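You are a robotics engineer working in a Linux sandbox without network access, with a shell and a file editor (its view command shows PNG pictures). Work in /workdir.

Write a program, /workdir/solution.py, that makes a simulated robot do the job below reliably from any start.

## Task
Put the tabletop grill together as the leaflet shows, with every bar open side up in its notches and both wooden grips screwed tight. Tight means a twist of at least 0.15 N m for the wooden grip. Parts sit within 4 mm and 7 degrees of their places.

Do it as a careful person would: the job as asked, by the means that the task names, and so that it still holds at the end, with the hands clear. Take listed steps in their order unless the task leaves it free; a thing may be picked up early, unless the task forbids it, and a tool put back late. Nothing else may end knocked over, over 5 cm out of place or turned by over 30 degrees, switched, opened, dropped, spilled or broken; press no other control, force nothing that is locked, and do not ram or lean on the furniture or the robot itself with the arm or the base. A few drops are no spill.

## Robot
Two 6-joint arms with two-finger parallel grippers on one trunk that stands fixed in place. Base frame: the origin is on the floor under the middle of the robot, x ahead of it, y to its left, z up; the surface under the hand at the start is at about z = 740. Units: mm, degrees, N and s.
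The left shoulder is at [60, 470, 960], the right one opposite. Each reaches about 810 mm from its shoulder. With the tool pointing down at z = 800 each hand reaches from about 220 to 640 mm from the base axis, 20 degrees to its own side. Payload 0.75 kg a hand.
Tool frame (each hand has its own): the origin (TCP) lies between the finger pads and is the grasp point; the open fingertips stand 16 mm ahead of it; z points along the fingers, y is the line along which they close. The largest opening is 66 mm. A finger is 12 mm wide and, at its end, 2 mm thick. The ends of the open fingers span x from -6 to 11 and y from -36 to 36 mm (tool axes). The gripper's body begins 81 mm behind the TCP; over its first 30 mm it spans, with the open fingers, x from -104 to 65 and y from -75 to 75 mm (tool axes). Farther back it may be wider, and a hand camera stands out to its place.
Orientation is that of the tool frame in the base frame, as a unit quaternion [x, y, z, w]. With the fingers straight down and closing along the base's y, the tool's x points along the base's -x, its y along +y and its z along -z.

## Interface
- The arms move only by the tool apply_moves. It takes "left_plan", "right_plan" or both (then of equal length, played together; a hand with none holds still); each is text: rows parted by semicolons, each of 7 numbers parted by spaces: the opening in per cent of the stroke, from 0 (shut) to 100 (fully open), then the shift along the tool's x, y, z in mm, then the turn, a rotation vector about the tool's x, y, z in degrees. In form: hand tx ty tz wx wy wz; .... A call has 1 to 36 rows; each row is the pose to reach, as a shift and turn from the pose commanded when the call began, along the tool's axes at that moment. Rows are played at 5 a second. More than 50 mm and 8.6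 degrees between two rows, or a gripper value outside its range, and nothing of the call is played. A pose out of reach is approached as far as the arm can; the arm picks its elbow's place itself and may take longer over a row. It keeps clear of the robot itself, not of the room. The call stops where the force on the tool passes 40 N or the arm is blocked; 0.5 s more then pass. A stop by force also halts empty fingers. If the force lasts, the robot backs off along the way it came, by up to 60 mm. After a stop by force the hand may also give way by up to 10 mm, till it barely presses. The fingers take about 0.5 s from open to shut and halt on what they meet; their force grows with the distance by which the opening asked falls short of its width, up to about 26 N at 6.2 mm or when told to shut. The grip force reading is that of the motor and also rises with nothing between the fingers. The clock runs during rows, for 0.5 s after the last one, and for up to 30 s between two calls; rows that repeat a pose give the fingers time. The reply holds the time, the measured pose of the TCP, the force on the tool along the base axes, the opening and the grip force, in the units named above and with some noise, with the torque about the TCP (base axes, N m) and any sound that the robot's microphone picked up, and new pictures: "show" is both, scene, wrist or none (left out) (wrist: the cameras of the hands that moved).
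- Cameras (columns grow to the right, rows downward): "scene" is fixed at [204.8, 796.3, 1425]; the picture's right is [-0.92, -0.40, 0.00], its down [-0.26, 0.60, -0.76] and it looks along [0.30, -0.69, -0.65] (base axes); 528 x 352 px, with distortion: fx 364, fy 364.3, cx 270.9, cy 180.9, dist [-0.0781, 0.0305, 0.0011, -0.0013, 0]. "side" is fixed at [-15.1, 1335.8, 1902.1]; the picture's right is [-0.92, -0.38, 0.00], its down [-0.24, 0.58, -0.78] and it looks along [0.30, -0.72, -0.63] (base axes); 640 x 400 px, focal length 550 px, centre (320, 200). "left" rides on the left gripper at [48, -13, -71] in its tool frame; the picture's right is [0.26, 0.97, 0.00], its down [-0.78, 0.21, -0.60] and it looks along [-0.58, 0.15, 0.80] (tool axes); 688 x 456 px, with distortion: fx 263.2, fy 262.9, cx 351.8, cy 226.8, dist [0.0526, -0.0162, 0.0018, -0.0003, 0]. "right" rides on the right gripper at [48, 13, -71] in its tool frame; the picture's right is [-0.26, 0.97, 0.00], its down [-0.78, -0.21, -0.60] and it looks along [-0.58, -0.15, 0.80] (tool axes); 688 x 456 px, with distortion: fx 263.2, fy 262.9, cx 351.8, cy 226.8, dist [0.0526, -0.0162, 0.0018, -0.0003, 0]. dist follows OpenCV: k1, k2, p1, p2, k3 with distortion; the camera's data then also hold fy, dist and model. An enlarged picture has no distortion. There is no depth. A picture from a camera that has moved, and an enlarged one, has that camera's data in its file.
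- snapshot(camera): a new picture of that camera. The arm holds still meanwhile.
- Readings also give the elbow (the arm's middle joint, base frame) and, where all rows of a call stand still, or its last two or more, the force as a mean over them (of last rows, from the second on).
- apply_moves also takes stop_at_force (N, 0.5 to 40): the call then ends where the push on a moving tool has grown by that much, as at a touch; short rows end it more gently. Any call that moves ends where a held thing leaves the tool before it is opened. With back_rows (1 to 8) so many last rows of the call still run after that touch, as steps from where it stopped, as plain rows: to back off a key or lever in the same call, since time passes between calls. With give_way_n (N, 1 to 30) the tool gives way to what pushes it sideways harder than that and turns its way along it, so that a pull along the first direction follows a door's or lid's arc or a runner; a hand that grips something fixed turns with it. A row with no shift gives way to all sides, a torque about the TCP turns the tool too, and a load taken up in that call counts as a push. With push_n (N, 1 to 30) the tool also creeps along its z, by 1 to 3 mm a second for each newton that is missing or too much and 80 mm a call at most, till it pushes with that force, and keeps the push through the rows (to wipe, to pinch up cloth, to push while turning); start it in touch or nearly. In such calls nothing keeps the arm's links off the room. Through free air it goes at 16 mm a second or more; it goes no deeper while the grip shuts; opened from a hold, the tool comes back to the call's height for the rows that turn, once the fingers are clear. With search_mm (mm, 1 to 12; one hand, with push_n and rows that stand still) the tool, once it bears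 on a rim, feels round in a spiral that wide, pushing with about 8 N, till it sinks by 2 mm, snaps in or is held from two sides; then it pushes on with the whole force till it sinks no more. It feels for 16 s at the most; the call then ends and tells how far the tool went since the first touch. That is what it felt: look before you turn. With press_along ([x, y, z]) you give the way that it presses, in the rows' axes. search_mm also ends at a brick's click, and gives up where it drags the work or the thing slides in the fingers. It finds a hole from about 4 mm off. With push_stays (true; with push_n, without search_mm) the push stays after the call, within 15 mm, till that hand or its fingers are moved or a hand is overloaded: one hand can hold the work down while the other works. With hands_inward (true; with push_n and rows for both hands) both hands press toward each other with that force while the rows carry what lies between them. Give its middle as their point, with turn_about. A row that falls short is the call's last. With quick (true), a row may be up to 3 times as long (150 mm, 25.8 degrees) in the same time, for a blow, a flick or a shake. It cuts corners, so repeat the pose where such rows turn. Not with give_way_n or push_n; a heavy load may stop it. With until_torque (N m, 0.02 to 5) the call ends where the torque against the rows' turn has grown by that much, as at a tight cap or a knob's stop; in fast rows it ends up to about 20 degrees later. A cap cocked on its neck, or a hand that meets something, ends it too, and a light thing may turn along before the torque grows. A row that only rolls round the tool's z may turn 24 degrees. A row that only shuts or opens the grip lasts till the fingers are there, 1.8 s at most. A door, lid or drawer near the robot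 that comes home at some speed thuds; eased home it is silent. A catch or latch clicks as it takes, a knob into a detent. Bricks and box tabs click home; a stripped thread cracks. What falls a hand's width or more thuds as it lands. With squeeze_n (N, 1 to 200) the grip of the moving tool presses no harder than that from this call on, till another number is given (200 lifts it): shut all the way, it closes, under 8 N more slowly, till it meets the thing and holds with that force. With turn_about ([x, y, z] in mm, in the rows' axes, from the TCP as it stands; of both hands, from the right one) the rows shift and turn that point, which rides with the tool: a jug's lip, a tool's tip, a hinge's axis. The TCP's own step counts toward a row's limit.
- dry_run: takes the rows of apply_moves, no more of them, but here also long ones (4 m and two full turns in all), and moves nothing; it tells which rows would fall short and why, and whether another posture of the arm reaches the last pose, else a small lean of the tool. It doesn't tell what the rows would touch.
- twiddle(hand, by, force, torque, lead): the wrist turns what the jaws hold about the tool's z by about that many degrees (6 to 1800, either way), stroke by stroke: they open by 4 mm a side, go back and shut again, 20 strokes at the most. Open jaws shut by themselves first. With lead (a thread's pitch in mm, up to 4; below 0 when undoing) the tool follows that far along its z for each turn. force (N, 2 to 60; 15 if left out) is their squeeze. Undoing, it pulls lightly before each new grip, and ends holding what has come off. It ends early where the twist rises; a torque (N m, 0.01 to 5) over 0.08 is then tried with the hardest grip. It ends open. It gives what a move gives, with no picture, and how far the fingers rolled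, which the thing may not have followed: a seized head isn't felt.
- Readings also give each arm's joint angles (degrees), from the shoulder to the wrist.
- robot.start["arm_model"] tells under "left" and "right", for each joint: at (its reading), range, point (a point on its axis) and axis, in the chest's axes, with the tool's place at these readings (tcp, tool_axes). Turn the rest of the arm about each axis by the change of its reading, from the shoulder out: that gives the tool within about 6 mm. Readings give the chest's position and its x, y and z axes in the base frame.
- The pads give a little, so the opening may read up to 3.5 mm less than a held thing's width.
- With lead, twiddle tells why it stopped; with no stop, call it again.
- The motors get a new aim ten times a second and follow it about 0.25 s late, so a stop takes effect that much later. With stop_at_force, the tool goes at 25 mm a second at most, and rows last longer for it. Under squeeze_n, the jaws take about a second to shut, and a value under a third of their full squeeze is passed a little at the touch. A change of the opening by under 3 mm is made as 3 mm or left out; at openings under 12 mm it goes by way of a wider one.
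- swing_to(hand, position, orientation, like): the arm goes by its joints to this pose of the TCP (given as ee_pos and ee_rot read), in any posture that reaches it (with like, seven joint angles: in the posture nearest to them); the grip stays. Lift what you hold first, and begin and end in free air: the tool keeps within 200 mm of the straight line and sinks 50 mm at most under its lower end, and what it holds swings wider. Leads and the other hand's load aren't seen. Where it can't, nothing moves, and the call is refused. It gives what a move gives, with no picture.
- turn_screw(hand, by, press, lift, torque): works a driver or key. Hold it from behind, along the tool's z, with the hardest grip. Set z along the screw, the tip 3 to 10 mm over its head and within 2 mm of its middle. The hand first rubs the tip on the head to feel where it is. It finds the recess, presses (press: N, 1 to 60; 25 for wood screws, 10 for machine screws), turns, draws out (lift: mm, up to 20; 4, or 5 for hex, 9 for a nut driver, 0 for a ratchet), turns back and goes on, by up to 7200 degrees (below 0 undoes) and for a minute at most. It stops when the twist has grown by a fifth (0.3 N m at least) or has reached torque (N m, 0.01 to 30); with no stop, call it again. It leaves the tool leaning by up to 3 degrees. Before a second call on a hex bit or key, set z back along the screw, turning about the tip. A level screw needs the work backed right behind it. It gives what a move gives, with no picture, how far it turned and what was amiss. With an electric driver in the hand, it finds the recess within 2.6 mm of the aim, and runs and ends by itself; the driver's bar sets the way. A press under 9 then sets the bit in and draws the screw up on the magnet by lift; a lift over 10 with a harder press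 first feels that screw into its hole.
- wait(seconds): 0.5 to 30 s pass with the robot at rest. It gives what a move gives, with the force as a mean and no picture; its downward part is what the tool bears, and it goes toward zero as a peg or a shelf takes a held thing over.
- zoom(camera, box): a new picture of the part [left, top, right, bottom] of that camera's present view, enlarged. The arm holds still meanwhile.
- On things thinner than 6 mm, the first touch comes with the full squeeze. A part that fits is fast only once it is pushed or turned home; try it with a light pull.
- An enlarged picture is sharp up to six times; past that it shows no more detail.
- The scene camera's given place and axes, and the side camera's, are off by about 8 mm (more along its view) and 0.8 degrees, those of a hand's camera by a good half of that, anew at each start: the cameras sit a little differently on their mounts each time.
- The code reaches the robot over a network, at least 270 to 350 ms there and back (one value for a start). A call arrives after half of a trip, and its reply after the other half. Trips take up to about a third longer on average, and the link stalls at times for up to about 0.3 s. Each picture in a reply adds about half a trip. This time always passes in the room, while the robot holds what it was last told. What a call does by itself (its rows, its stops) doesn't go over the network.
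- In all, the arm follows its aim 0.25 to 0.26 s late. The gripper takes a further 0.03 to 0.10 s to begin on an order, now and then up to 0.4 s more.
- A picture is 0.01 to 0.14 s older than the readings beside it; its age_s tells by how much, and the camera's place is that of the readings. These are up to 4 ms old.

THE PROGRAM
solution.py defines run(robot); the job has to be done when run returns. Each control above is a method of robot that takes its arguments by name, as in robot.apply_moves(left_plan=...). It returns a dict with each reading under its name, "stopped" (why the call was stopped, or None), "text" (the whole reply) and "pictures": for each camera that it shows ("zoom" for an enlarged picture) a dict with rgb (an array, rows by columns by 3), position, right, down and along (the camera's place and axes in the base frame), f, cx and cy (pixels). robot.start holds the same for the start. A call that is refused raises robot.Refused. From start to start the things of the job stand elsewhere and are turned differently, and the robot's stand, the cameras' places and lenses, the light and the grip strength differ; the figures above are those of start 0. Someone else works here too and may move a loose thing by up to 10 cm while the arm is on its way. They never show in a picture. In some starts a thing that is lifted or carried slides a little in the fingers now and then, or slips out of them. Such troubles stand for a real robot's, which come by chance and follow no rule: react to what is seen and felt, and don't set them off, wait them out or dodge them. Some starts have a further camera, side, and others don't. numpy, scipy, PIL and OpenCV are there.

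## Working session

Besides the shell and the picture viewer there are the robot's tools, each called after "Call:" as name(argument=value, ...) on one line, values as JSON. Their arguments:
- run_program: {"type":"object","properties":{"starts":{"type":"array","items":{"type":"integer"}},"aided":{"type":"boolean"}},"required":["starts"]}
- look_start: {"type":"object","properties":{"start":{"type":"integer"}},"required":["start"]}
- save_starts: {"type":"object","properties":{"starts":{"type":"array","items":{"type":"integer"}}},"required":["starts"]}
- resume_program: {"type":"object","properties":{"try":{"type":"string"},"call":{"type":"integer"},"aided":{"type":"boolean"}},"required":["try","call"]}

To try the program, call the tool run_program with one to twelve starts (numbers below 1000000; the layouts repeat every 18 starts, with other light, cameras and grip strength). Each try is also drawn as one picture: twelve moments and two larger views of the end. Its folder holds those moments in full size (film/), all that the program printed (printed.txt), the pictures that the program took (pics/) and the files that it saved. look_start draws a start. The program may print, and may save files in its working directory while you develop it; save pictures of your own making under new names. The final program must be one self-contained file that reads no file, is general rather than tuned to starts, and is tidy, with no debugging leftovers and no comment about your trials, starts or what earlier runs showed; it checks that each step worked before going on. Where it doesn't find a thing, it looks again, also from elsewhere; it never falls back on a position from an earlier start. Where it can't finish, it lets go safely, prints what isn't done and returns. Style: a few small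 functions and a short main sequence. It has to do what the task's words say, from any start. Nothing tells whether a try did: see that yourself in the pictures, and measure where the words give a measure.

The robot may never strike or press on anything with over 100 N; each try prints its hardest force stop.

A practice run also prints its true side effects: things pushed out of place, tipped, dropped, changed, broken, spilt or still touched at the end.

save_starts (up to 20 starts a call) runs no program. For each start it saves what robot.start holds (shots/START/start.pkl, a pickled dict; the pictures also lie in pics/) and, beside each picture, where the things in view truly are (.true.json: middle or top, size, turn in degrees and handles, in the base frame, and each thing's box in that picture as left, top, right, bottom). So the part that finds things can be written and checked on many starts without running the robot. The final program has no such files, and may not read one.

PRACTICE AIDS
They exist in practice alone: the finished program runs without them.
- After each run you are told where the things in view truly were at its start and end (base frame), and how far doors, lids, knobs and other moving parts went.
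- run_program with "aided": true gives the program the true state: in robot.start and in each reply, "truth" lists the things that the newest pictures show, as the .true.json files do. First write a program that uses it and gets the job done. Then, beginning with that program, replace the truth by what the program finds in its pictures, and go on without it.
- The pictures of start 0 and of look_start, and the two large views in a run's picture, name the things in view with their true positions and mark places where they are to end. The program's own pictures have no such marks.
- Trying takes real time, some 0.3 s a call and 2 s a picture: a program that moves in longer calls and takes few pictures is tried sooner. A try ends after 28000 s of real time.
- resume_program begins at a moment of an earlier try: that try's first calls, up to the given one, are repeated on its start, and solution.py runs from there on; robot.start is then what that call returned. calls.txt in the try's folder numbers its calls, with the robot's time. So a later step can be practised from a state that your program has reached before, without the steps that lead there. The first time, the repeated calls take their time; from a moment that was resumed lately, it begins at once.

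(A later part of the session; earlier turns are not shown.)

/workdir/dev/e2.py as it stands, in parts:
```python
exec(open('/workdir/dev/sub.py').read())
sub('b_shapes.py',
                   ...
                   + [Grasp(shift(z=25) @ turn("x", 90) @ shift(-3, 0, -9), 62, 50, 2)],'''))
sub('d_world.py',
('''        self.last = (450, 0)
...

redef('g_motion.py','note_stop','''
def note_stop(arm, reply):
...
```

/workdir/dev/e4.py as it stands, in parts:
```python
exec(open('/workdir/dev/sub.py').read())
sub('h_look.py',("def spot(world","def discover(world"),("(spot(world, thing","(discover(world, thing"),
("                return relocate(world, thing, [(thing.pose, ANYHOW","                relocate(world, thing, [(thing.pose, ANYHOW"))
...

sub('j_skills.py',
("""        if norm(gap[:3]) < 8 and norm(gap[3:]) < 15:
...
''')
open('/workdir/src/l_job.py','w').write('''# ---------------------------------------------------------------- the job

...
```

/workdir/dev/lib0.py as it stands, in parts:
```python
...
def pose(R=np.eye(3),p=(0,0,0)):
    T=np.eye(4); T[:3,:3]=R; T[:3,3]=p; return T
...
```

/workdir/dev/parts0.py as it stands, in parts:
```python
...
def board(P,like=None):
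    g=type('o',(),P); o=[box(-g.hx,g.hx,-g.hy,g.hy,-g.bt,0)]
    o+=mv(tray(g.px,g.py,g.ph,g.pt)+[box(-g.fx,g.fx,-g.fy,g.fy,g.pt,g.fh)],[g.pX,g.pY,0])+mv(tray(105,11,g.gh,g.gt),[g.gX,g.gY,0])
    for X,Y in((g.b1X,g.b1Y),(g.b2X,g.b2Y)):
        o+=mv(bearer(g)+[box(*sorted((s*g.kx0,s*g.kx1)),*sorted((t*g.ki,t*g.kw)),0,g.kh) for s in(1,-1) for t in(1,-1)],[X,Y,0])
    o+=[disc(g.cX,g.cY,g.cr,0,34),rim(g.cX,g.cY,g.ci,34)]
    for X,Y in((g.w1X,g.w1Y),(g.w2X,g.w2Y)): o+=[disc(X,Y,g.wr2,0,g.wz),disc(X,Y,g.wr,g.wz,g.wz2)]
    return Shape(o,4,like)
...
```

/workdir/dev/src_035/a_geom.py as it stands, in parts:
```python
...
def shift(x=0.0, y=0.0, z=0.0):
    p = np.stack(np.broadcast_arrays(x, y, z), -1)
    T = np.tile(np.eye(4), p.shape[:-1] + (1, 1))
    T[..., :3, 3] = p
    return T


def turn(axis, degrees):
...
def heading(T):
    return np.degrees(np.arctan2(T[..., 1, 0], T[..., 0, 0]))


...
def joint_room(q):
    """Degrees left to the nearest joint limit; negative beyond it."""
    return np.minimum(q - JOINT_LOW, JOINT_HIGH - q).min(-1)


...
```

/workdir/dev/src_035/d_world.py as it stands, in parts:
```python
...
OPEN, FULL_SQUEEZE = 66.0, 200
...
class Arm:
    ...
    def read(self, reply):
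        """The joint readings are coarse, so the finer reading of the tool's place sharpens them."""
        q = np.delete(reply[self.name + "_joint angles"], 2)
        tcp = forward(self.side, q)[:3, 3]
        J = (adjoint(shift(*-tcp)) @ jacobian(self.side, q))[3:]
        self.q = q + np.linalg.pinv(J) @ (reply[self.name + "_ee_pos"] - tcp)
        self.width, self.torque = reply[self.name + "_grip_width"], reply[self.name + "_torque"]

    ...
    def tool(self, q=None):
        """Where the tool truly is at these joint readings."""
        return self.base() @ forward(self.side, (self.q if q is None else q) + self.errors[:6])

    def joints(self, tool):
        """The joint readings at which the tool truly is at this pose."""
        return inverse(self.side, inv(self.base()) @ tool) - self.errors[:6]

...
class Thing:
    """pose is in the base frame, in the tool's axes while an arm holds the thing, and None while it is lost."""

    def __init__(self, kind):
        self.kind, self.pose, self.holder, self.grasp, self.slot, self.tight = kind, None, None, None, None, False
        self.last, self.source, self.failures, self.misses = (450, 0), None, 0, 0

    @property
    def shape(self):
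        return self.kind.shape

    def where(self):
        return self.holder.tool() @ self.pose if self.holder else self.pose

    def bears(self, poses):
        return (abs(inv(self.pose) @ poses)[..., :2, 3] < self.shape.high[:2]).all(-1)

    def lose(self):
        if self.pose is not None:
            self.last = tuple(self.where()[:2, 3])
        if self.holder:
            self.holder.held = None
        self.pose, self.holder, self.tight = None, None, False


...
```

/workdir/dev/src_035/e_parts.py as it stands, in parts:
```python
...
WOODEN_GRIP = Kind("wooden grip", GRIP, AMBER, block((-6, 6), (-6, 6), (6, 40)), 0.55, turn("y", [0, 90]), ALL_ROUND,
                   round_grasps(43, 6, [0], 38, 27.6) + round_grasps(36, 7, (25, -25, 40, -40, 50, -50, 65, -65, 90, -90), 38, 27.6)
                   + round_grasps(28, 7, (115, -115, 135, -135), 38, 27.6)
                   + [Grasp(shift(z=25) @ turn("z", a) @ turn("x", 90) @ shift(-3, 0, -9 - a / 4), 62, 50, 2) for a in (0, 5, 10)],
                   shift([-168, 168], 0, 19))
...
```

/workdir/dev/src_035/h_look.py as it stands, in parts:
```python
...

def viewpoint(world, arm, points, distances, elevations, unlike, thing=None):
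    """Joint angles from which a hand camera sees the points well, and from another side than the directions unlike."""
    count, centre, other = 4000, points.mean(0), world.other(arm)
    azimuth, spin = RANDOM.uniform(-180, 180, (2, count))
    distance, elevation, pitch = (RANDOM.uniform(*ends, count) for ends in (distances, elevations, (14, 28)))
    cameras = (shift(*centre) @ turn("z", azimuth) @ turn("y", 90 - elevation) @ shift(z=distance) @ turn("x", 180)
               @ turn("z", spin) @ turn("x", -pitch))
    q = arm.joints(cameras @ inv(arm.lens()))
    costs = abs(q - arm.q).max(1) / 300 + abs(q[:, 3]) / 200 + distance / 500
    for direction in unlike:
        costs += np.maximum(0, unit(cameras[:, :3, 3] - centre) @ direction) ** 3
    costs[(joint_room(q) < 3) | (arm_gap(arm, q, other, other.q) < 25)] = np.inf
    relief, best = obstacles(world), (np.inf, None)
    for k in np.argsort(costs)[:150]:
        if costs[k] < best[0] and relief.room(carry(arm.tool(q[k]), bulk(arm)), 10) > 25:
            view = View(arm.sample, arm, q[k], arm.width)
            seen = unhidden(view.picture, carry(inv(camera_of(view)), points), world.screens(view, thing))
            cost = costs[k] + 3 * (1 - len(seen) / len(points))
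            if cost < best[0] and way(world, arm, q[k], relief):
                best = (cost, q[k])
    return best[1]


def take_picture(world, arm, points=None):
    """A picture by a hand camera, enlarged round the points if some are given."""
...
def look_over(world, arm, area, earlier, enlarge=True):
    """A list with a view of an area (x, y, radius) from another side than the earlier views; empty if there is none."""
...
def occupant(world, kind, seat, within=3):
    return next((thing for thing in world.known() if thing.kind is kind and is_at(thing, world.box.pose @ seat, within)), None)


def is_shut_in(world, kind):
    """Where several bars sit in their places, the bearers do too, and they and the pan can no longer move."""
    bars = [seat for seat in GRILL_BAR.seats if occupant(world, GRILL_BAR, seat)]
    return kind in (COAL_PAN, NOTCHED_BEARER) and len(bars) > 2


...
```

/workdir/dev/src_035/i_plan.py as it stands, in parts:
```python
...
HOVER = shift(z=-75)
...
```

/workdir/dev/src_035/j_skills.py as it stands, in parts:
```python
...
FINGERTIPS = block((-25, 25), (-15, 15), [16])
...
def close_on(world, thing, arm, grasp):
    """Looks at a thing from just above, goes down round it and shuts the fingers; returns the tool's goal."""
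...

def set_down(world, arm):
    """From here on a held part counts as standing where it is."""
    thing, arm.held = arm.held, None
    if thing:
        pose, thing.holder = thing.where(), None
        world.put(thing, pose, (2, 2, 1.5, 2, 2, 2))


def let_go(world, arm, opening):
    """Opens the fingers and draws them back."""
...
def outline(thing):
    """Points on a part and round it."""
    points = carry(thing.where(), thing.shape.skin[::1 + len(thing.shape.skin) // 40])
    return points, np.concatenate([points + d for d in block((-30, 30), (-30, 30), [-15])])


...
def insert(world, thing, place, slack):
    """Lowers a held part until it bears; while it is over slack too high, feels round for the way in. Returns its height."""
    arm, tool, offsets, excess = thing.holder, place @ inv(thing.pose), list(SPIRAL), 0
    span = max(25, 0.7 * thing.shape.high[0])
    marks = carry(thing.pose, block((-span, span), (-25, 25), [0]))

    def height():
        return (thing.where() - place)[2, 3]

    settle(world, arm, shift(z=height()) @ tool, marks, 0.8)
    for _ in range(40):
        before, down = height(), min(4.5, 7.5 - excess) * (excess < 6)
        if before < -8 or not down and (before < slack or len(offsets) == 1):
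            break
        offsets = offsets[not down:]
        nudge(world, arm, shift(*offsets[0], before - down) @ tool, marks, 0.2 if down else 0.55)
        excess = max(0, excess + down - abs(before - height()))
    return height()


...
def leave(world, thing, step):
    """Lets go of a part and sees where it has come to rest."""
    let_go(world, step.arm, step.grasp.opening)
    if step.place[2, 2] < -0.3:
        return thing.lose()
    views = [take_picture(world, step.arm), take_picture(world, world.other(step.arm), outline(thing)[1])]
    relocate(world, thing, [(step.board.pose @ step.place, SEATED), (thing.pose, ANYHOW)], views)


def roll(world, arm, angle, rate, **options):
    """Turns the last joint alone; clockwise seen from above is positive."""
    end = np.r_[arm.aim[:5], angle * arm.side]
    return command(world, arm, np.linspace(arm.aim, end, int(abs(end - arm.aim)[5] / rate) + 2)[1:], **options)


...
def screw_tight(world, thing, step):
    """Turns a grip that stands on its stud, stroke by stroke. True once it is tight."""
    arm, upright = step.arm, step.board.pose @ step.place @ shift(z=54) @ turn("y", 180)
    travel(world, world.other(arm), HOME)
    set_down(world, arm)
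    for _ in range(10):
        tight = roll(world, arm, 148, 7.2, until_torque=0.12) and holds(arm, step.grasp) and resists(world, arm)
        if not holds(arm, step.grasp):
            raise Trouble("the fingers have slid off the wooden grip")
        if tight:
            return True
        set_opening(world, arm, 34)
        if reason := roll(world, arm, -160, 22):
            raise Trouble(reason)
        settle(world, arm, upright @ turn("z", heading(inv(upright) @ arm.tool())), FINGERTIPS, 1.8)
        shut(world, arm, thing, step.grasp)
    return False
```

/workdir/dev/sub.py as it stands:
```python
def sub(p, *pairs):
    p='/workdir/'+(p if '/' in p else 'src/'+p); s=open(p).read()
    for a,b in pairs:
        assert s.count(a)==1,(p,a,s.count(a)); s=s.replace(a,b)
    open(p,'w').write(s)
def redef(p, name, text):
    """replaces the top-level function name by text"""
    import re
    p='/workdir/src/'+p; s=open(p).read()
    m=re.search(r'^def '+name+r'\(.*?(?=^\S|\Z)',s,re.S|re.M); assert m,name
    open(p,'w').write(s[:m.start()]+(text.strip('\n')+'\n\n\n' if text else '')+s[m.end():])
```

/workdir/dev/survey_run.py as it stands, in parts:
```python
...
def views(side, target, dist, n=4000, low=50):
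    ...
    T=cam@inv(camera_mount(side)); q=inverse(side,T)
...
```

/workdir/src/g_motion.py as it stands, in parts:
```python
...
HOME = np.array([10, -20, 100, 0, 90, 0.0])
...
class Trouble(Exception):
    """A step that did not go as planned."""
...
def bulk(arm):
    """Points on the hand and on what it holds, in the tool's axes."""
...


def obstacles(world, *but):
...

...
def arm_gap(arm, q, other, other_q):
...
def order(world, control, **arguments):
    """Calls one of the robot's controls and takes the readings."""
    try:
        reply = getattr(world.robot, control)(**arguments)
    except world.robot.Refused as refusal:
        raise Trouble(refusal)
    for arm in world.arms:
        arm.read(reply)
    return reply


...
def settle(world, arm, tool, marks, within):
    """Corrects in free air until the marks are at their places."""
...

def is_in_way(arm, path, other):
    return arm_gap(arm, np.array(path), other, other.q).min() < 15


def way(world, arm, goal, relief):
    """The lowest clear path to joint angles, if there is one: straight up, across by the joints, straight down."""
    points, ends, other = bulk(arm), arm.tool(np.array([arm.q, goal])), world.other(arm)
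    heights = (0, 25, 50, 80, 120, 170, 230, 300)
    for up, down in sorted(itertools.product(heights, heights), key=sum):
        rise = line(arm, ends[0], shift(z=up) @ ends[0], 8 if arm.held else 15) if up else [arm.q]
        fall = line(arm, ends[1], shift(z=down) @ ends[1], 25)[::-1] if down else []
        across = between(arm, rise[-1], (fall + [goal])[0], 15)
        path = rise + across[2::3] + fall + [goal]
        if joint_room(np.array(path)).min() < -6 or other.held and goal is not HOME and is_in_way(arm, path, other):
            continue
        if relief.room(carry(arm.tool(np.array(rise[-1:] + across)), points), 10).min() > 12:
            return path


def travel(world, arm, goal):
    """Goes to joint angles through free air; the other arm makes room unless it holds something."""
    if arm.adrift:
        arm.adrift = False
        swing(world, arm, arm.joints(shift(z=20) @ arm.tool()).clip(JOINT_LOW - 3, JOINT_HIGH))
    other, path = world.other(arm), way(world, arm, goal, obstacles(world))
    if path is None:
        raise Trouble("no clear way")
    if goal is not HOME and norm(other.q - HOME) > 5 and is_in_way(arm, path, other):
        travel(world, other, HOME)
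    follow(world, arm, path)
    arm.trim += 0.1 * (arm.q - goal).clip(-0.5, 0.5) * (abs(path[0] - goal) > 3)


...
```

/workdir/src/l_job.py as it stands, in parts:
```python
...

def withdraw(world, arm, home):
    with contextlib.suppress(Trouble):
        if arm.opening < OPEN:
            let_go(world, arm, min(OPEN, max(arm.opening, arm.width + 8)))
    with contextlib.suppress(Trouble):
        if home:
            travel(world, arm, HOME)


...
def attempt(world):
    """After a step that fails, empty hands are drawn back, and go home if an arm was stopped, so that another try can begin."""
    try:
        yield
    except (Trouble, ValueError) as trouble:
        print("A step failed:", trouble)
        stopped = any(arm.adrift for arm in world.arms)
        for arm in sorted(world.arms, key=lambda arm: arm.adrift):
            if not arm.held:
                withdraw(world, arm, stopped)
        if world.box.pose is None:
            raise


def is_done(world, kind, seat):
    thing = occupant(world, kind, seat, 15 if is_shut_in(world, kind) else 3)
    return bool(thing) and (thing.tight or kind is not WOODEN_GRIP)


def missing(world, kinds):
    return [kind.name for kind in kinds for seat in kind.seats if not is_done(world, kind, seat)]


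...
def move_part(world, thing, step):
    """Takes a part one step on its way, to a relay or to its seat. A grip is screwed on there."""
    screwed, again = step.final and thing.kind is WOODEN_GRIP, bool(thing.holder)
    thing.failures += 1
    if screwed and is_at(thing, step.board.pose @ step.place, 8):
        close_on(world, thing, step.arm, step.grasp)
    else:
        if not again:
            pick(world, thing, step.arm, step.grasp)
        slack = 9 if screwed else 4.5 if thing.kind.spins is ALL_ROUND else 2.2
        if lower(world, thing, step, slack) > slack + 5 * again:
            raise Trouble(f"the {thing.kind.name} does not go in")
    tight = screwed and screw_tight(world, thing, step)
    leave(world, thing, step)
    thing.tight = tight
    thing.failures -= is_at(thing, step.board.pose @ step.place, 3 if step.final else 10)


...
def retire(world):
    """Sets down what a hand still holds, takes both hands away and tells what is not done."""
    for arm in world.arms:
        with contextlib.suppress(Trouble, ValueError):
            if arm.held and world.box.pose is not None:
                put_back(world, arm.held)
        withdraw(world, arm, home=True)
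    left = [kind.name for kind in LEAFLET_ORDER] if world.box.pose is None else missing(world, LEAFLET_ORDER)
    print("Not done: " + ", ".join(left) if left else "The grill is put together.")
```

```bash
cd /workdir; grep -n "is_in_way\|way(world\|withdraw(\|^HOVER\|\.tight" src/*.py | cut -c1-170; cat > /tmp/e3.py <<'E'
exec(open('/workdir/dev/sub.py').read())
redef('g_motion.py','is_in_way','''
def is_home(arm):
    return norm(arm.q - HOME) < 5


def is_in_way(arm, path, other):
    """Whether a path leads near the other arm, and nearer than at its start."""
    gaps = arm_gap(arm, np.array([arm.q, *path]), other, other.q)
    return gaps.min() < min(15, gaps[0] - 3)
''')
sub('g_motion.py',
 ('''def way(world, arm, goal, relief):
    """The lowest clear path to joint angles, if there is one: straight up, across by the joints, straight down."""
    points, ends, other = bulk(arm), arm.tool(np.array([arm.q, goal])), world.other(arm)
''','''def way(arm, goal, relief, other=None):
    """The lowest clear path to joint angles, if there is one: straight up, across by the joints, straight down."""
    points, ends = bulk(arm), arm.tool(np.array([arm.q, goal]))
'''),
 ('''other.held and goal is not HOME and is_in_way(arm, path, other):''','''other and is_in_way(arm, path, other):'''),
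 ('''    """Goes to joint angles through free air; the other arm makes room unless it holds something."""''',
  '''    """Goes to joint angles through free air. The other arm makes room if it can, or else is gone round."""'''),
 ('''    other, path = world.other(arm), way(world, arm, goal, obstacles(world))
    if path is None:
        raise Trouble("no clear way")
    if goal is not HOME and norm(other.q - HOME) > 5 and is_in_way(arm, path, other):
        travel(world, other, HOME)
''','''    other, relief = world.other(arm), obstacles(world)
    path = way(arm, goal, relief)
    if path and not is_home(other) and is_in_way(arm, path, other):
        with contextlib.suppress(Trouble):
            if goal is not HOME and not other.held:
                travel(world, other, HOME)
        path = path if is_home(other) else way(arm, goal, relief, other)
    if path is None:
        raise Trouble("no clear way")
'''))
sub('h_look.py',
 ('''def viewpoint(world,''','''def postures(arm):
    """The joint angles of an arm; of one that holds a part also those in which it may back away from it, or screw it on."""
    if not arm.held:
        return [arm.q]
    rolled = [np.r_[arm.q[:5], angle] for angle in range(-160, 161, 40) if arm.held.kind is WOODEN_GRIP]
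    return [arm.q, arm.joints(arm.tool() @ HOVER), *rolled]


def viewpoint(world,'''),
 ('''    costs[(joint_room(q) < 3) | (arm_gap(arm, q, other, other.q) < 25)] = np.inf
''','''    gaps = np.min([arm_gap(arm, q, other, posture) for posture in postures(other)], 0)
    costs[(joint_room(q) < 3) | (gaps < 25)] = np.inf
'''),
 ('''way(world, arm, q[k], relief):''','''way(arm, q[k], relief, other if other.held else None):'''))
sub('j_skills.py',
 ('''    travel(world, world.other(arm), HOME)
    set_down(world, arm)
''','''    set_down(world, arm)
'''),
 ('''        if before < -8 or not down''','''        if before < slack - 10 or not down'''),
 ('''    views = [take_picture(world, step.arm), take_picture(world, world.other(step.arm), outline(thing)[1])]
''','''    other, views = world.other(step.arm), [take_picture(world, step.arm)]
    if is_home(other):
        views += look_over(world, other, (*thing.pose[:2, 3], thing.shape.radius + 25), views)
    else:
        views.append(take_picture(world, other, outline(thing)[1]))
'''),
 ('''    arm, upright = step.arm, step.board.pose @ step.place @ shift(z=54) @ turn("y", 180)
''','''    arm, upright = step.arm, step.board.pose @ step.place @ shift(z=54) @ turn("y", 180)

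    def centre(within):
        settle(world, arm, upright @ turn("z", heading(inv(upright) @ arm.tool())), FINGERTIPS, within)

'''),
 ('''        if reason := roll(world, arm, -160, 22):
            raise Trouble(reason)
        settle(world, arm, upright @ turn("z", heading(inv(upright) @ arm.tool())), FINGERTIPS, 1.8)
''','''        centre(2.5)
        if reason := roll(world, arm, -160, 22):
            raise Trouble(reason)
        centre(1.8)
'''))
sub('d_world.py', ('''None, None, None, None, False
''','''None, None, None, None, 0
'''), ('''self.tight = None, None, False''','''self.tight = None, None, 0'''),
 ('''    """pose is in the base frame, in the tool's axes while an arm holds the thing, and None while it is lost."""''',
  '''    """pose is in the base frame, in the tool's axes while an arm holds the thing, and None while it is lost.
    tight counts how often in a row a grip was felt to be tight."""'''))
redef('l_job.py','withdraw','''
def withdraw(world, arm):
    with contextlib.suppress(Trouble):
        if arm.opening < OPEN:
            let_go(world, arm, min(OPEN, max(arm.opening, arm.width + 8)))
    with contextlib.suppress(Trouble):
        if not is_home(arm):
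            travel(world, arm, HOME)
''')
redef('l_job.py','is_done','''
def is_done(world, kind, seat):
    """A grip must also have been felt to be tight; twice, if it looks a little out of place."""
    if kind is not WOODEN_GRIP:
        return bool(occupant(world, kind, seat, 15 if is_shut_in(world, kind) else 3))
    thing = occupant(world, kind, seat, 8)
    return bool(thing) and thing.tight >= (1 if occupant(world, kind, seat) else 2)
''')
sub('l_job.py',
 ('''empty hands are drawn back, and go home if an arm was stopped, so that another try can begin."""''','''empty hands go home, so that another try can begin."""'''),
 ('''        stopped = any(arm.adrift for arm in world.arms)
        for arm in sorted(world.arms, key=lambda arm: arm.adrift):
            if not arm.held:
                withdraw(world, arm, stopped)
''','''        for arm in sorted(world.arms, key=lambda arm: arm.adrift) * 2:
            if not arm.held:
                withdraw(world, arm)
'''),
 ('''8):
        close_on(world, thing, step.arm, step.grasp)
''','''8):
        withdraw(world, world.other(step.arm))
        close_on(world, thing, step.arm, step.grasp)
'''),
 ('''    tight = screwed and screw_tight(world, thing, step)
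''','''    tight = thing.tight + 1 if screwed and screw_tight(world, thing, step) else 0
'''),
 ('''    for arm in world.arms:
        with contextlib.suppress(Trouble, ValueError):''','''    for arm in world.arms * 2:
        with contextlib.suppress(Trouble, ValueError):'''),
 ('''withdraw(world, arm, home=True)''','''withdraw(world, arm)'''))
E
python3 /tmp/e3.py; dev/mk.sh dev/hooks.py; grep -n "way(" src/*.py dev/hooks.py | cut -c1-150; cat src/i_plan.py | sed -n 1,60p
```

```text
src/d_world.py:76:        self.kind, self.pose, self.holder, self.grasp, self.slot, self.tight = kind, None, None, None, None, False
src/d_world.py:94:        self.pose, self.holder, self.tight = None, None, False
src/g_motion.py:144:def is_in_way(arm, path, other):
src/g_motion.py:148:def way(world, arm, goal, relief):
src/g_motion.py:157:        if joint_room(np.array(path)).min() < -6 or other.held and goal is not HOME and is_in_way(arm, path, other):
src/g_motion.py:168:    other, path = world.other(arm), way(world, arm, goal, obstacles(world))
src/g_motion.py:171:    if goal is not HOME and norm(other.q - HOME) > 5 and is_in_way(arm, path, other):
src/h_look.py:24:            if cost < best[0] and way(world, arm, q[k], relief):
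src/i_plan.py:4:HOVER = shift(z=-75)
src/l_job.py:3:def withdraw(world, arm, home):
src/l_job.py:22:                withdraw(world, arm, stopped)
src/l_job.py:29:    return bool(thing) and (thing.tight or kind is not WOODEN_GRIP)
src/l_job.py:85:    thing.tight = tight
src/l_job.py:135:        withdraw(world, arm, home=True)
2239 solution.py
src/f_search.py:213:def leeway(relief, kind, pose):
src/f_search.py:222:    return [(pose, leeway(relief, kind, pose), view) for score, pose, view in found
src/g_motion.py:148:def is_in_way(arm, path, other):
src/g_motion.py:154:def way(arm, goal, relief, other=None):
src/g_motion.py:163:        if joint_room(np.array(path)).min() < -6 or other and is_in_way(arm, path, other):
src/g_motion.py:175:    path = way(arm, goal, relief)
src/g_motion.py:176:    if path and not is_home(other) and is_in_way(arm, path, other):
src/g_motion.py:180:        path = path if is_home(other) else way(arm, goal, relief, other)
src/h_look.py:33:            if cost < best[0] and way(arm, q[k], relief, other if other.held else None):
src/h_look.py:112:    trials = [(pose, leeway(relief, kind, pose), view) for view in close[:1] for pose in poses]
# ---------------------------------------------------------------- planning grasps

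RELAY_COST = 9
HOVER = shift(z=-75)
FLOORS = TABLE + np.array([0, 8, 17, 50])
Step = collections.namedtuple("Step", "cost arm grasp board place final")


def as_grasped(kind, poses, grasp):
    """The poses and the grasp to go by in taking parts that all lie the same way up. A round part's spin is free.
    A thin wall that lies over is taken at a slant, and the fingers roll it up as they shut."""
    up = poses[0, 2, :3]
    lean = np.degrees(np.arctan2(up[1], up[2]))
    if kind.spins is ALL_ROUND and up[2] < 0.95:
        return poses @ turn("z", np.degrees(np.arctan2(up[1], up[0]))), grasp
    if grasp.width < 5 and 46 < abs(lean) < 130:
        y, z = (grasp.tool @ shift(4, 0, 16))[1:3, 3]
        wall, depth = shift(0, abs(y) * np.sign(lean), (z + kind.shape.high[2]) / 2), kind.shape.high[2] - z
        opening = round(depth * np.tan(min(44, abs(lean) - 46) * DEG) + grasp.width + 7.5)
        return poses @ wall @ turn("x", 46 * np.sign(lean) - lean) @ inv(wall), grasp._replace(opening=opening)
    return poses, grasp


def tool_costs(arm, tools, opening, relief):
    """How awkward each tool pose is; infinite where it is out of reach or the hand has no room.
    A stretched arm cannot make fine moves."""
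    costs = np.full(tools.shape[:-2], np.inf)
    able = tools[tools[..., 2, 2] < -0.55]
    q, lifted, drawn = (arm.joints(T) for T in (able, shift(z=30) @ able, able @ HOVER))
    room = np.min([joint_room(q), joint_room(lifted) + 3, joint_room(drawn) + 3], 0)
    awkward = 8 / (abs(room) + 2) + (np.maximum(0, 52 - q[:, 2]) / 6) ** 2 + 6 * (1 + able[:, 2, 2] + able[:, 2, 1] ** 2)
    costs[tools[..., 2, 2] < -0.55] = np.where(room > 0, awkward, np.inf)
    for some in batches(np.argwhere(costs < np.inf)):
        hands = carry(tools[tuple(some.T)], hand_points(opening))
        drawn = carry(tools[tuple(some.T)] @ HOVER, hand_points(OPEN)[::8])
        snug = relief.room(hands, 1)
        cramped = 25.0 * (snug < 1.5) + 2 * (relief.room(hands, 3) < 1.5) + (relief.room(hands, 8) < 3)
        costs[tuple(some.T)] += np.where((snug < -0.5) | (relief.room(drawn, 3) < 1.5), np.inf, cramped)
    return costs


def best_tools(arm, kind, poses, grasp, relief):
    """For each pose of a part, the least awkward tool pose for a grasp, and its cost."""
    tools = poses[:, None] @ kind.spins @ grasp.tool
    costs = tool_costs(arm, tools, grasp.opening, relief)
    costs += abs(arm.joints(tools)[..., 5]) / 300
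    return tools[np.arange(len(poses)), costs.argmin(1)], costs.min(1)


def grasp_costs(world, thing, poses):
    """The cost of the best grasp on a part at each of these poses."""
    relief = obstacles(world, thing)
    return np.min([grasp.cost + best_tools(arm, thing.kind, *as_grasped(thing.kind, poses, grasp), relief)[1]
                   for arm in world.arms for grasp in thing.kind.grasps], 0)


def level_places(world, kind, stance, relief):
    """Places with a flat and free floor for a part, most of them midway between the arms."""
    count, outline = 4000, ConvexHull(world.table).equations
    x, y, yaw = RANDOM.uniform(230, 650, count), RANDOM.normal(0, 220, count), RANDOM.uniform(0, 360, count)
```

```bash
cd /workdir && ls && ls dev src && cp -r src dev/src_036 2>/dev/null; cat dev/mk.sh; cat dev/hooks.py; wc -l src/*; ls runs | tail -15
```

```text
dev
log.txt
pics
runs
shots
solution.py
src
start0
summ.py
dev:
ba0.py
cal.pkl
close_run.py
common.py
drop.py
e1.py
e2.py
e3.py
e4.py
e5.py
e6.py
fb0.py
fing.py
fits.pkl
hooks.py
hunt0.pkl
hunt1.pkl
lay.py
lg.sh
lib0.py
mk.sh
mkresume.py
mont.py
p1.py
parts0.py
plot.py
resume.py
rp.py
src_018
src_019
src_020
src_023
src_025
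src_026
src_028
src_029
src_030
src_033
src_035
state.py
sub.py
survey_only.py
survey_run.py
sv.py
sv2.py
t.py
t1.py
t10.py
t11.py
t12.py
t13.py
t14.py
t15.py
t16.py
t17.py
t18.py
t19.py
t2.py
t20.py
t21.py
t22.py
t23.py
t24.py
t25.py
t26.py
t27.py
t28.py
t29.py
t3.py
t30.py
t31.py
t32.py
t33.py
t34.py
t35.py
t36.py
t37.py
t38.py
t39.py
t4.py
t40.py
t41.py
t42.py
t43.py
t44.py
t45.py
t46.py
t47.py
t48.py
t49.py
t5.py
t50.py
t51.py
t52.py
t53.py
t54.py
t55.py
t56.py
t57.py
t58.py
t59.py
t6.py
t60.py
t61.py
t62.py
t63.py
t64.py
t65.py
t65b.py
t66.py
t67.py
t68.py
t69.py
t6b.py
t7.py
t70.py
t71.py
t72.py
t73.py
t8.py
t_roll.py
vis0.py
x1.py
x2.py
x3.py

src:
a_geom.py
b_shapes.py
c_vision.py
d_world.py
e_parts.py
f_search.py
g_motion.py
h_look.py
i_plan.py
j_skills.py
k_drag.py
l_job.py
z_main.py
#!/bin/bash
# mk.sh [extra files]: solution.py = sources + extras
cd /workdir; cat src/[a-z]_*.py "$@" > solution.py; python3 -c "
import ast;ast.parse(open('/workdir/solution.py').read())"; python3 -m pyflakes solution.py 2>/dev/null | head; wc -l solution.py


# ======== development hooks
import pickle, time, traceback, os
np.set_printoptions(precision=2, suppress=True, linewidth=200)
LOG = open("log.txt", "w"); MOVES = []; DRAGS = []; STATE = {"n": 0, "t": 0, "pic": 0, "world": None, "cpu": time.process_time()}
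def log(*a):
    print(f"[{STATE['n']:4d} {STATE['t']:5.0f}]", *a, file=LOG, flush=True)
def nm(t): return t.kind.name.split()[-1] + str(STATE["world"].things.index(t))
def rel(t):
    w = STATE["world"]
    if t.pose is None: return "lost"
    P = t.where(); c = carry(P, t.shape.middle[None])[0]
    s = f"c={c.round(1)} yaw={heading(P):.1f} tilt={np.degrees(np.arccos(min(1, P[2, 2]))):.1f}"
    if len(t.kind.seats) and w.box.pose is not None:
        st = step_of(inv(w.box.pose @ t.kind.seats[:, None] @ t.kind.spins).reshape(-1, 4, 4) @ P); k = (norm(st[:, 3:], axis=1) + norm(st[:, :3], axis=1) * .1).argmin()
        if norm(st[k, 3:]) < 60: s += f" seat{k // len(t.kind.spins)} {st[k]}"
    return s
LIMIT = [3000, 16]
class Abort(Exception): pass
class Spy:
    def __init__(self, robot): self.robot = robot; self.start = robot.start; self.Refused = robot.Refused
    def __getattr__(self, name):
        f = getattr(self.robot, name)
        def call(**k):
            if STATE["t"] > LIMIT[0] or STATE.get("troubles", 0) > LIMIT[1]: log("ABORT"); raise Abort()
            r = f(**k); STATE["n"] += 1; STATE["t"] = r.get("time", STATE["t"]); STATE["last"] = r
            if r.get("stopped"): log("STOPPED", name, r["stopped"])
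            extra = [l for l in r["text"].splitlines() if l.strip() and not l.startswith(("time", "left_", "right_", "chest", "left joints", "right joints"))]
            if extra and name not in ("snapshot", "zoom"): log("  text", name, extra)
            if "truth" in r and r["truth"]: STATE["truth"] = r["truth"]
            return r
        return call
def wrap(name, before=None, after=None):
    f = globals()[name]
    def g(*a, **k):
        c = before(*a, **k) if before else None
        r = f(*a, **k)
        if after: after(r, c, *a, **k)
        return r
    globals()[name] = g
def draw(world, view, tag):
    pic = view.picture; im = np.ascontiguousarray((255 * (pic.rgb / 255.) ** (1 / 1.4)).astype(np.uint8))
    for t in world.known():
        M = world.relative(view, t)[0]
        for u in pic.project(carry(M, t.shape.points[visible(pic, t.shape, M, world.screens(view, t))])):
            cv2.circle(im, tuple(int(v) for v in np.round(u * 16)), 10, (0, 255, 255) if t.kind.grasps else (0, 255, 0), -1, cv2.LINE_AA, 4)
    cv2.putText(im, f"{view_id(view)} {view.arm.name} {tag}", (4, im.shape[0] - 8), 0, .6, (255, 255, 0), 2)
    cv2.imwrite(f"v{view_id(view):04d}.jpg", im[..., ::-1], [cv2.IMWRITE_JPEG_QUALITY, 88])
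def view_id(view): return view.picture.__dict__.setdefault("n", STATE["n"])
wrap("take_picture", after=lambda r, c, *a, **k: view_id(r))
_fit = World.fit; FITS = {}
def fit_(self, view, thing, spread):
    f = _fit(self, view, thing, spread)
    if f: FITS[thing] = (f, step_of(inv(self.relative(view, thing)[0] @ shift(*thing.shape.middle)) @ f.pose @ shift(*thing.shape.middle)))
    return f
World.fit = fit_
def observed(r, c, world, view, *a):
    log("  see", view_id(view), view.arm.name, f"f{view.picture.focal[0]:.0f}", " ".join(f"{nm(t)}{'' if t in r else '!'}:{f.count}/{f.quality:.2f}/{norm(g[3:]):.1f}" for t, (f, g) in FITS.items() if f.count > 25))
    for t in world.known():
        if t.holder: log("    held", nm(t), step_of(t.pose @ t.grasp.tool), rel(t), "sd", np.sqrt(world.doubt[t.slot, t.slot].diagonal()))
    draw(world, view, "")
wrap("observe", lambda *a: FITS.clear(), observed)
wrap("hunt", after=lambda r, c, w, t, trials, views, **k: (len(trials) and log("  hunt", nm(t), len(trials), rel(t)), r and t.kind.grasps and draw(w, views[-1], "hunt")))
def nudged(r, c, w, arm, tool, marks, *a):
    e = carry(arm.tool(), marks) - carry(tool, marks); d = arm.tool()[:3, 3] - c
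    log("    nudge", arm.name, "moved", d, "err", e.mean(0), f"max {norm(e[:, :2], axis=1).max():.1f} elbow {arm.q[2]:.0f} F", STATE["last"][arm.name + "_ft_force"])
wrap("nudge", lambda w, arm, *a: arm.tool()[:3, 3], nudged)
wrap("insert", lambda w, t, *a: log("insert", nm(t), rel(t)), lambda r, c, w, t, place, *a: log("inserted", round(r, 1), nm(t), step_of(inv(place) @ t.where())))
def followed(r, c, w, arm, path, **k):
    MOVES.append((arm.name, c[0], np.array(path), arm.sense.copy(), arm.aim.copy(), arm.q.copy(), bool(arm.held), k.get("onward", False)))
    if k.get("onward"): return
    e = step_of(inv(arm.tool(path[-1])) @ arm.tool()); log("    move", arm.name, len(path), "err", arm.tool(path[-1])[:3, :3] @ e[3:], f"{norm(e[:3]):.2f}", "dq", arm.q - path[-1], "F", STATE["last"][arm.name + "_ft_force"], "w", arm.width)
wrap("follow", lambda w, arm, path, **k: (arm.q.copy(), arm.sense.copy(), arm.aim.copy()), followed)
wrap("route", after=lambda r, c, w, t, goal, *a: log("route", nm(t), f"{r.cost:.1f}", r.arm.name, step_of(turn("y", 180) @ r.grasp.tool @ shift(4, 0, 16)).round(0), "goal" if r.final else f"relay {(r.board.pose @ r.place)[:3, 3].round()} {r.place[2, 2]:.1f}"))
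wrap("pick", lambda w, t, *a: log("pick", nm(t), rel(t)), lambda r, c, w, t, arm, *a: log("picked w", arm.width, step_of(t.pose @ t.grasp.tool)))
wrap("lower", lambda w, t, *a: log("lower", nm(t)))
wrap("leave", after=lambda r, c, w, t, *a: log("PUT", nm(t), rel(t)))
wrap("relocate", after=lambda r, c, w, t, *a: log("relocated", nm(t), rel(t)))
wrap("find", lambda w, ts: [log("FIND", nm(t), t.last) for t in ts if t.pose is None])
wrap("drag", lambda w, spot, target: (log("DRAG", spot[:2, 3], w.box.pose[:2, 3], heading(w.box.pose).round(1), "to", target[:2, 3], heading(target).round(1)), w.box.pose)[1],
     lambda r, c, w, spot, target: (DRAGS.append((spot, c, target, w.box.pose)), log("DRAGGED", w.box.pose[:2, 3], heading(w.box.pose).round(1), "short", shortfall(w, w.box.pose))))
def rolled(r, c, w, arm, angle, *a, **k):
    seat = min(w.box.pose @ WOODEN_GRIP.seats, key=lambda s: norm((s - arm.tool())[:3, 3])); T = inv(seat) @ arm.tool()
    log("  roll", arm.name, f"{c:.0f}->{arm.q[5] * arm.side:.0f} tcp", T[:3, 3], "w", arm.width, "T", arm.torque[2], "F", STATE["last"][arm.name + "_ft_force"])
wrap("roll", lambda w, arm, *a, **k: arm.q[5] * arm.side, rolled)
wrap("screw_tight", after=lambda r, c, w, t, *a: log("SCREWED", r))
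wrap("verify", lambda w, t, g, *a: log("VERIFY", nm(t), g[:3, 3], g[2, 2].round(2)), lambda r, c, w, t, *a: log("verified", r, rel(t)))
wrap("reexamine", lambda w, t, *a: log("REEXAMINE", nm(t), t.misses, rel(t)))
wrap("plan_shove", lambda w, t: log("SHOVE", nm(t), rel(t)), lambda r, c, w, t: log("shove", r[0].name, (r[1] @ shift(4, 0, 16))[:3, 3], r[1][:3, 2], r[2]))
wrap("inspect", lambda w: log("INSPECT"))
wrap("put_back", lambda w, t: log("PUT_BACK", nm(t)))
wrap("let_go", lambda w, arm, *a: arm.held and log("let_go", rel(arm.held)))
wrap("survey", lambda w: STATE.update(world=w), lambda r, c, w: ([log("FOUND", nm(t), rel(t)) for t in w.things], [log(a.name, a.errors) for a in w.arms], log("edge", w.table[:, 0].min())))
_trouble = Trouble.__init__
def trouble_(self, *a): _trouble(self, *a); log("TROUBLE", *a); STATE["troubles"] = STATE.get("troubles", 0) + 1
Trouble.__init__ = trouble_
_run = run
def run(robot):
    try: _run(Spy(robot))
    except Abort: print("aborted by the development hooks")
    except Exception: log(traceback.format_exc()); raise
    finally:
        pickle.dump(MOVES, open("moves.pkl", "wb")); pickle.dump(DRAGS, open("drags.pkl", "wb")); w = STATE["world"]
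        for t in w.things: log("END", nm(t), rel(t))
        for a in w.arms: log(a.name, "trim", a.trim)
        log("cpu", time.process_time() - STATE["cpu"])
   132 src/a_geom.py
   166 src/b_shapes.py
   137 src/c_vision.py
   220 src/d_world.py
    69 src/e_parts.py
   279 src/f_search.py
   193 src/g_motion.py
   259 src/h_look.py
   148 src/i_plan.py
   216 src/j_skills.py
   152 src/k_drag.py
   142 src/l_job.py
    19 src/z_main.py
  2132 total
033_start135
033_start139
033_start140
033_start141
034_start128
035_start145
035_start147
035_start149
035_start151
035_start152
035_start154
035_start155
035_start156
035_start160
035_start161
```

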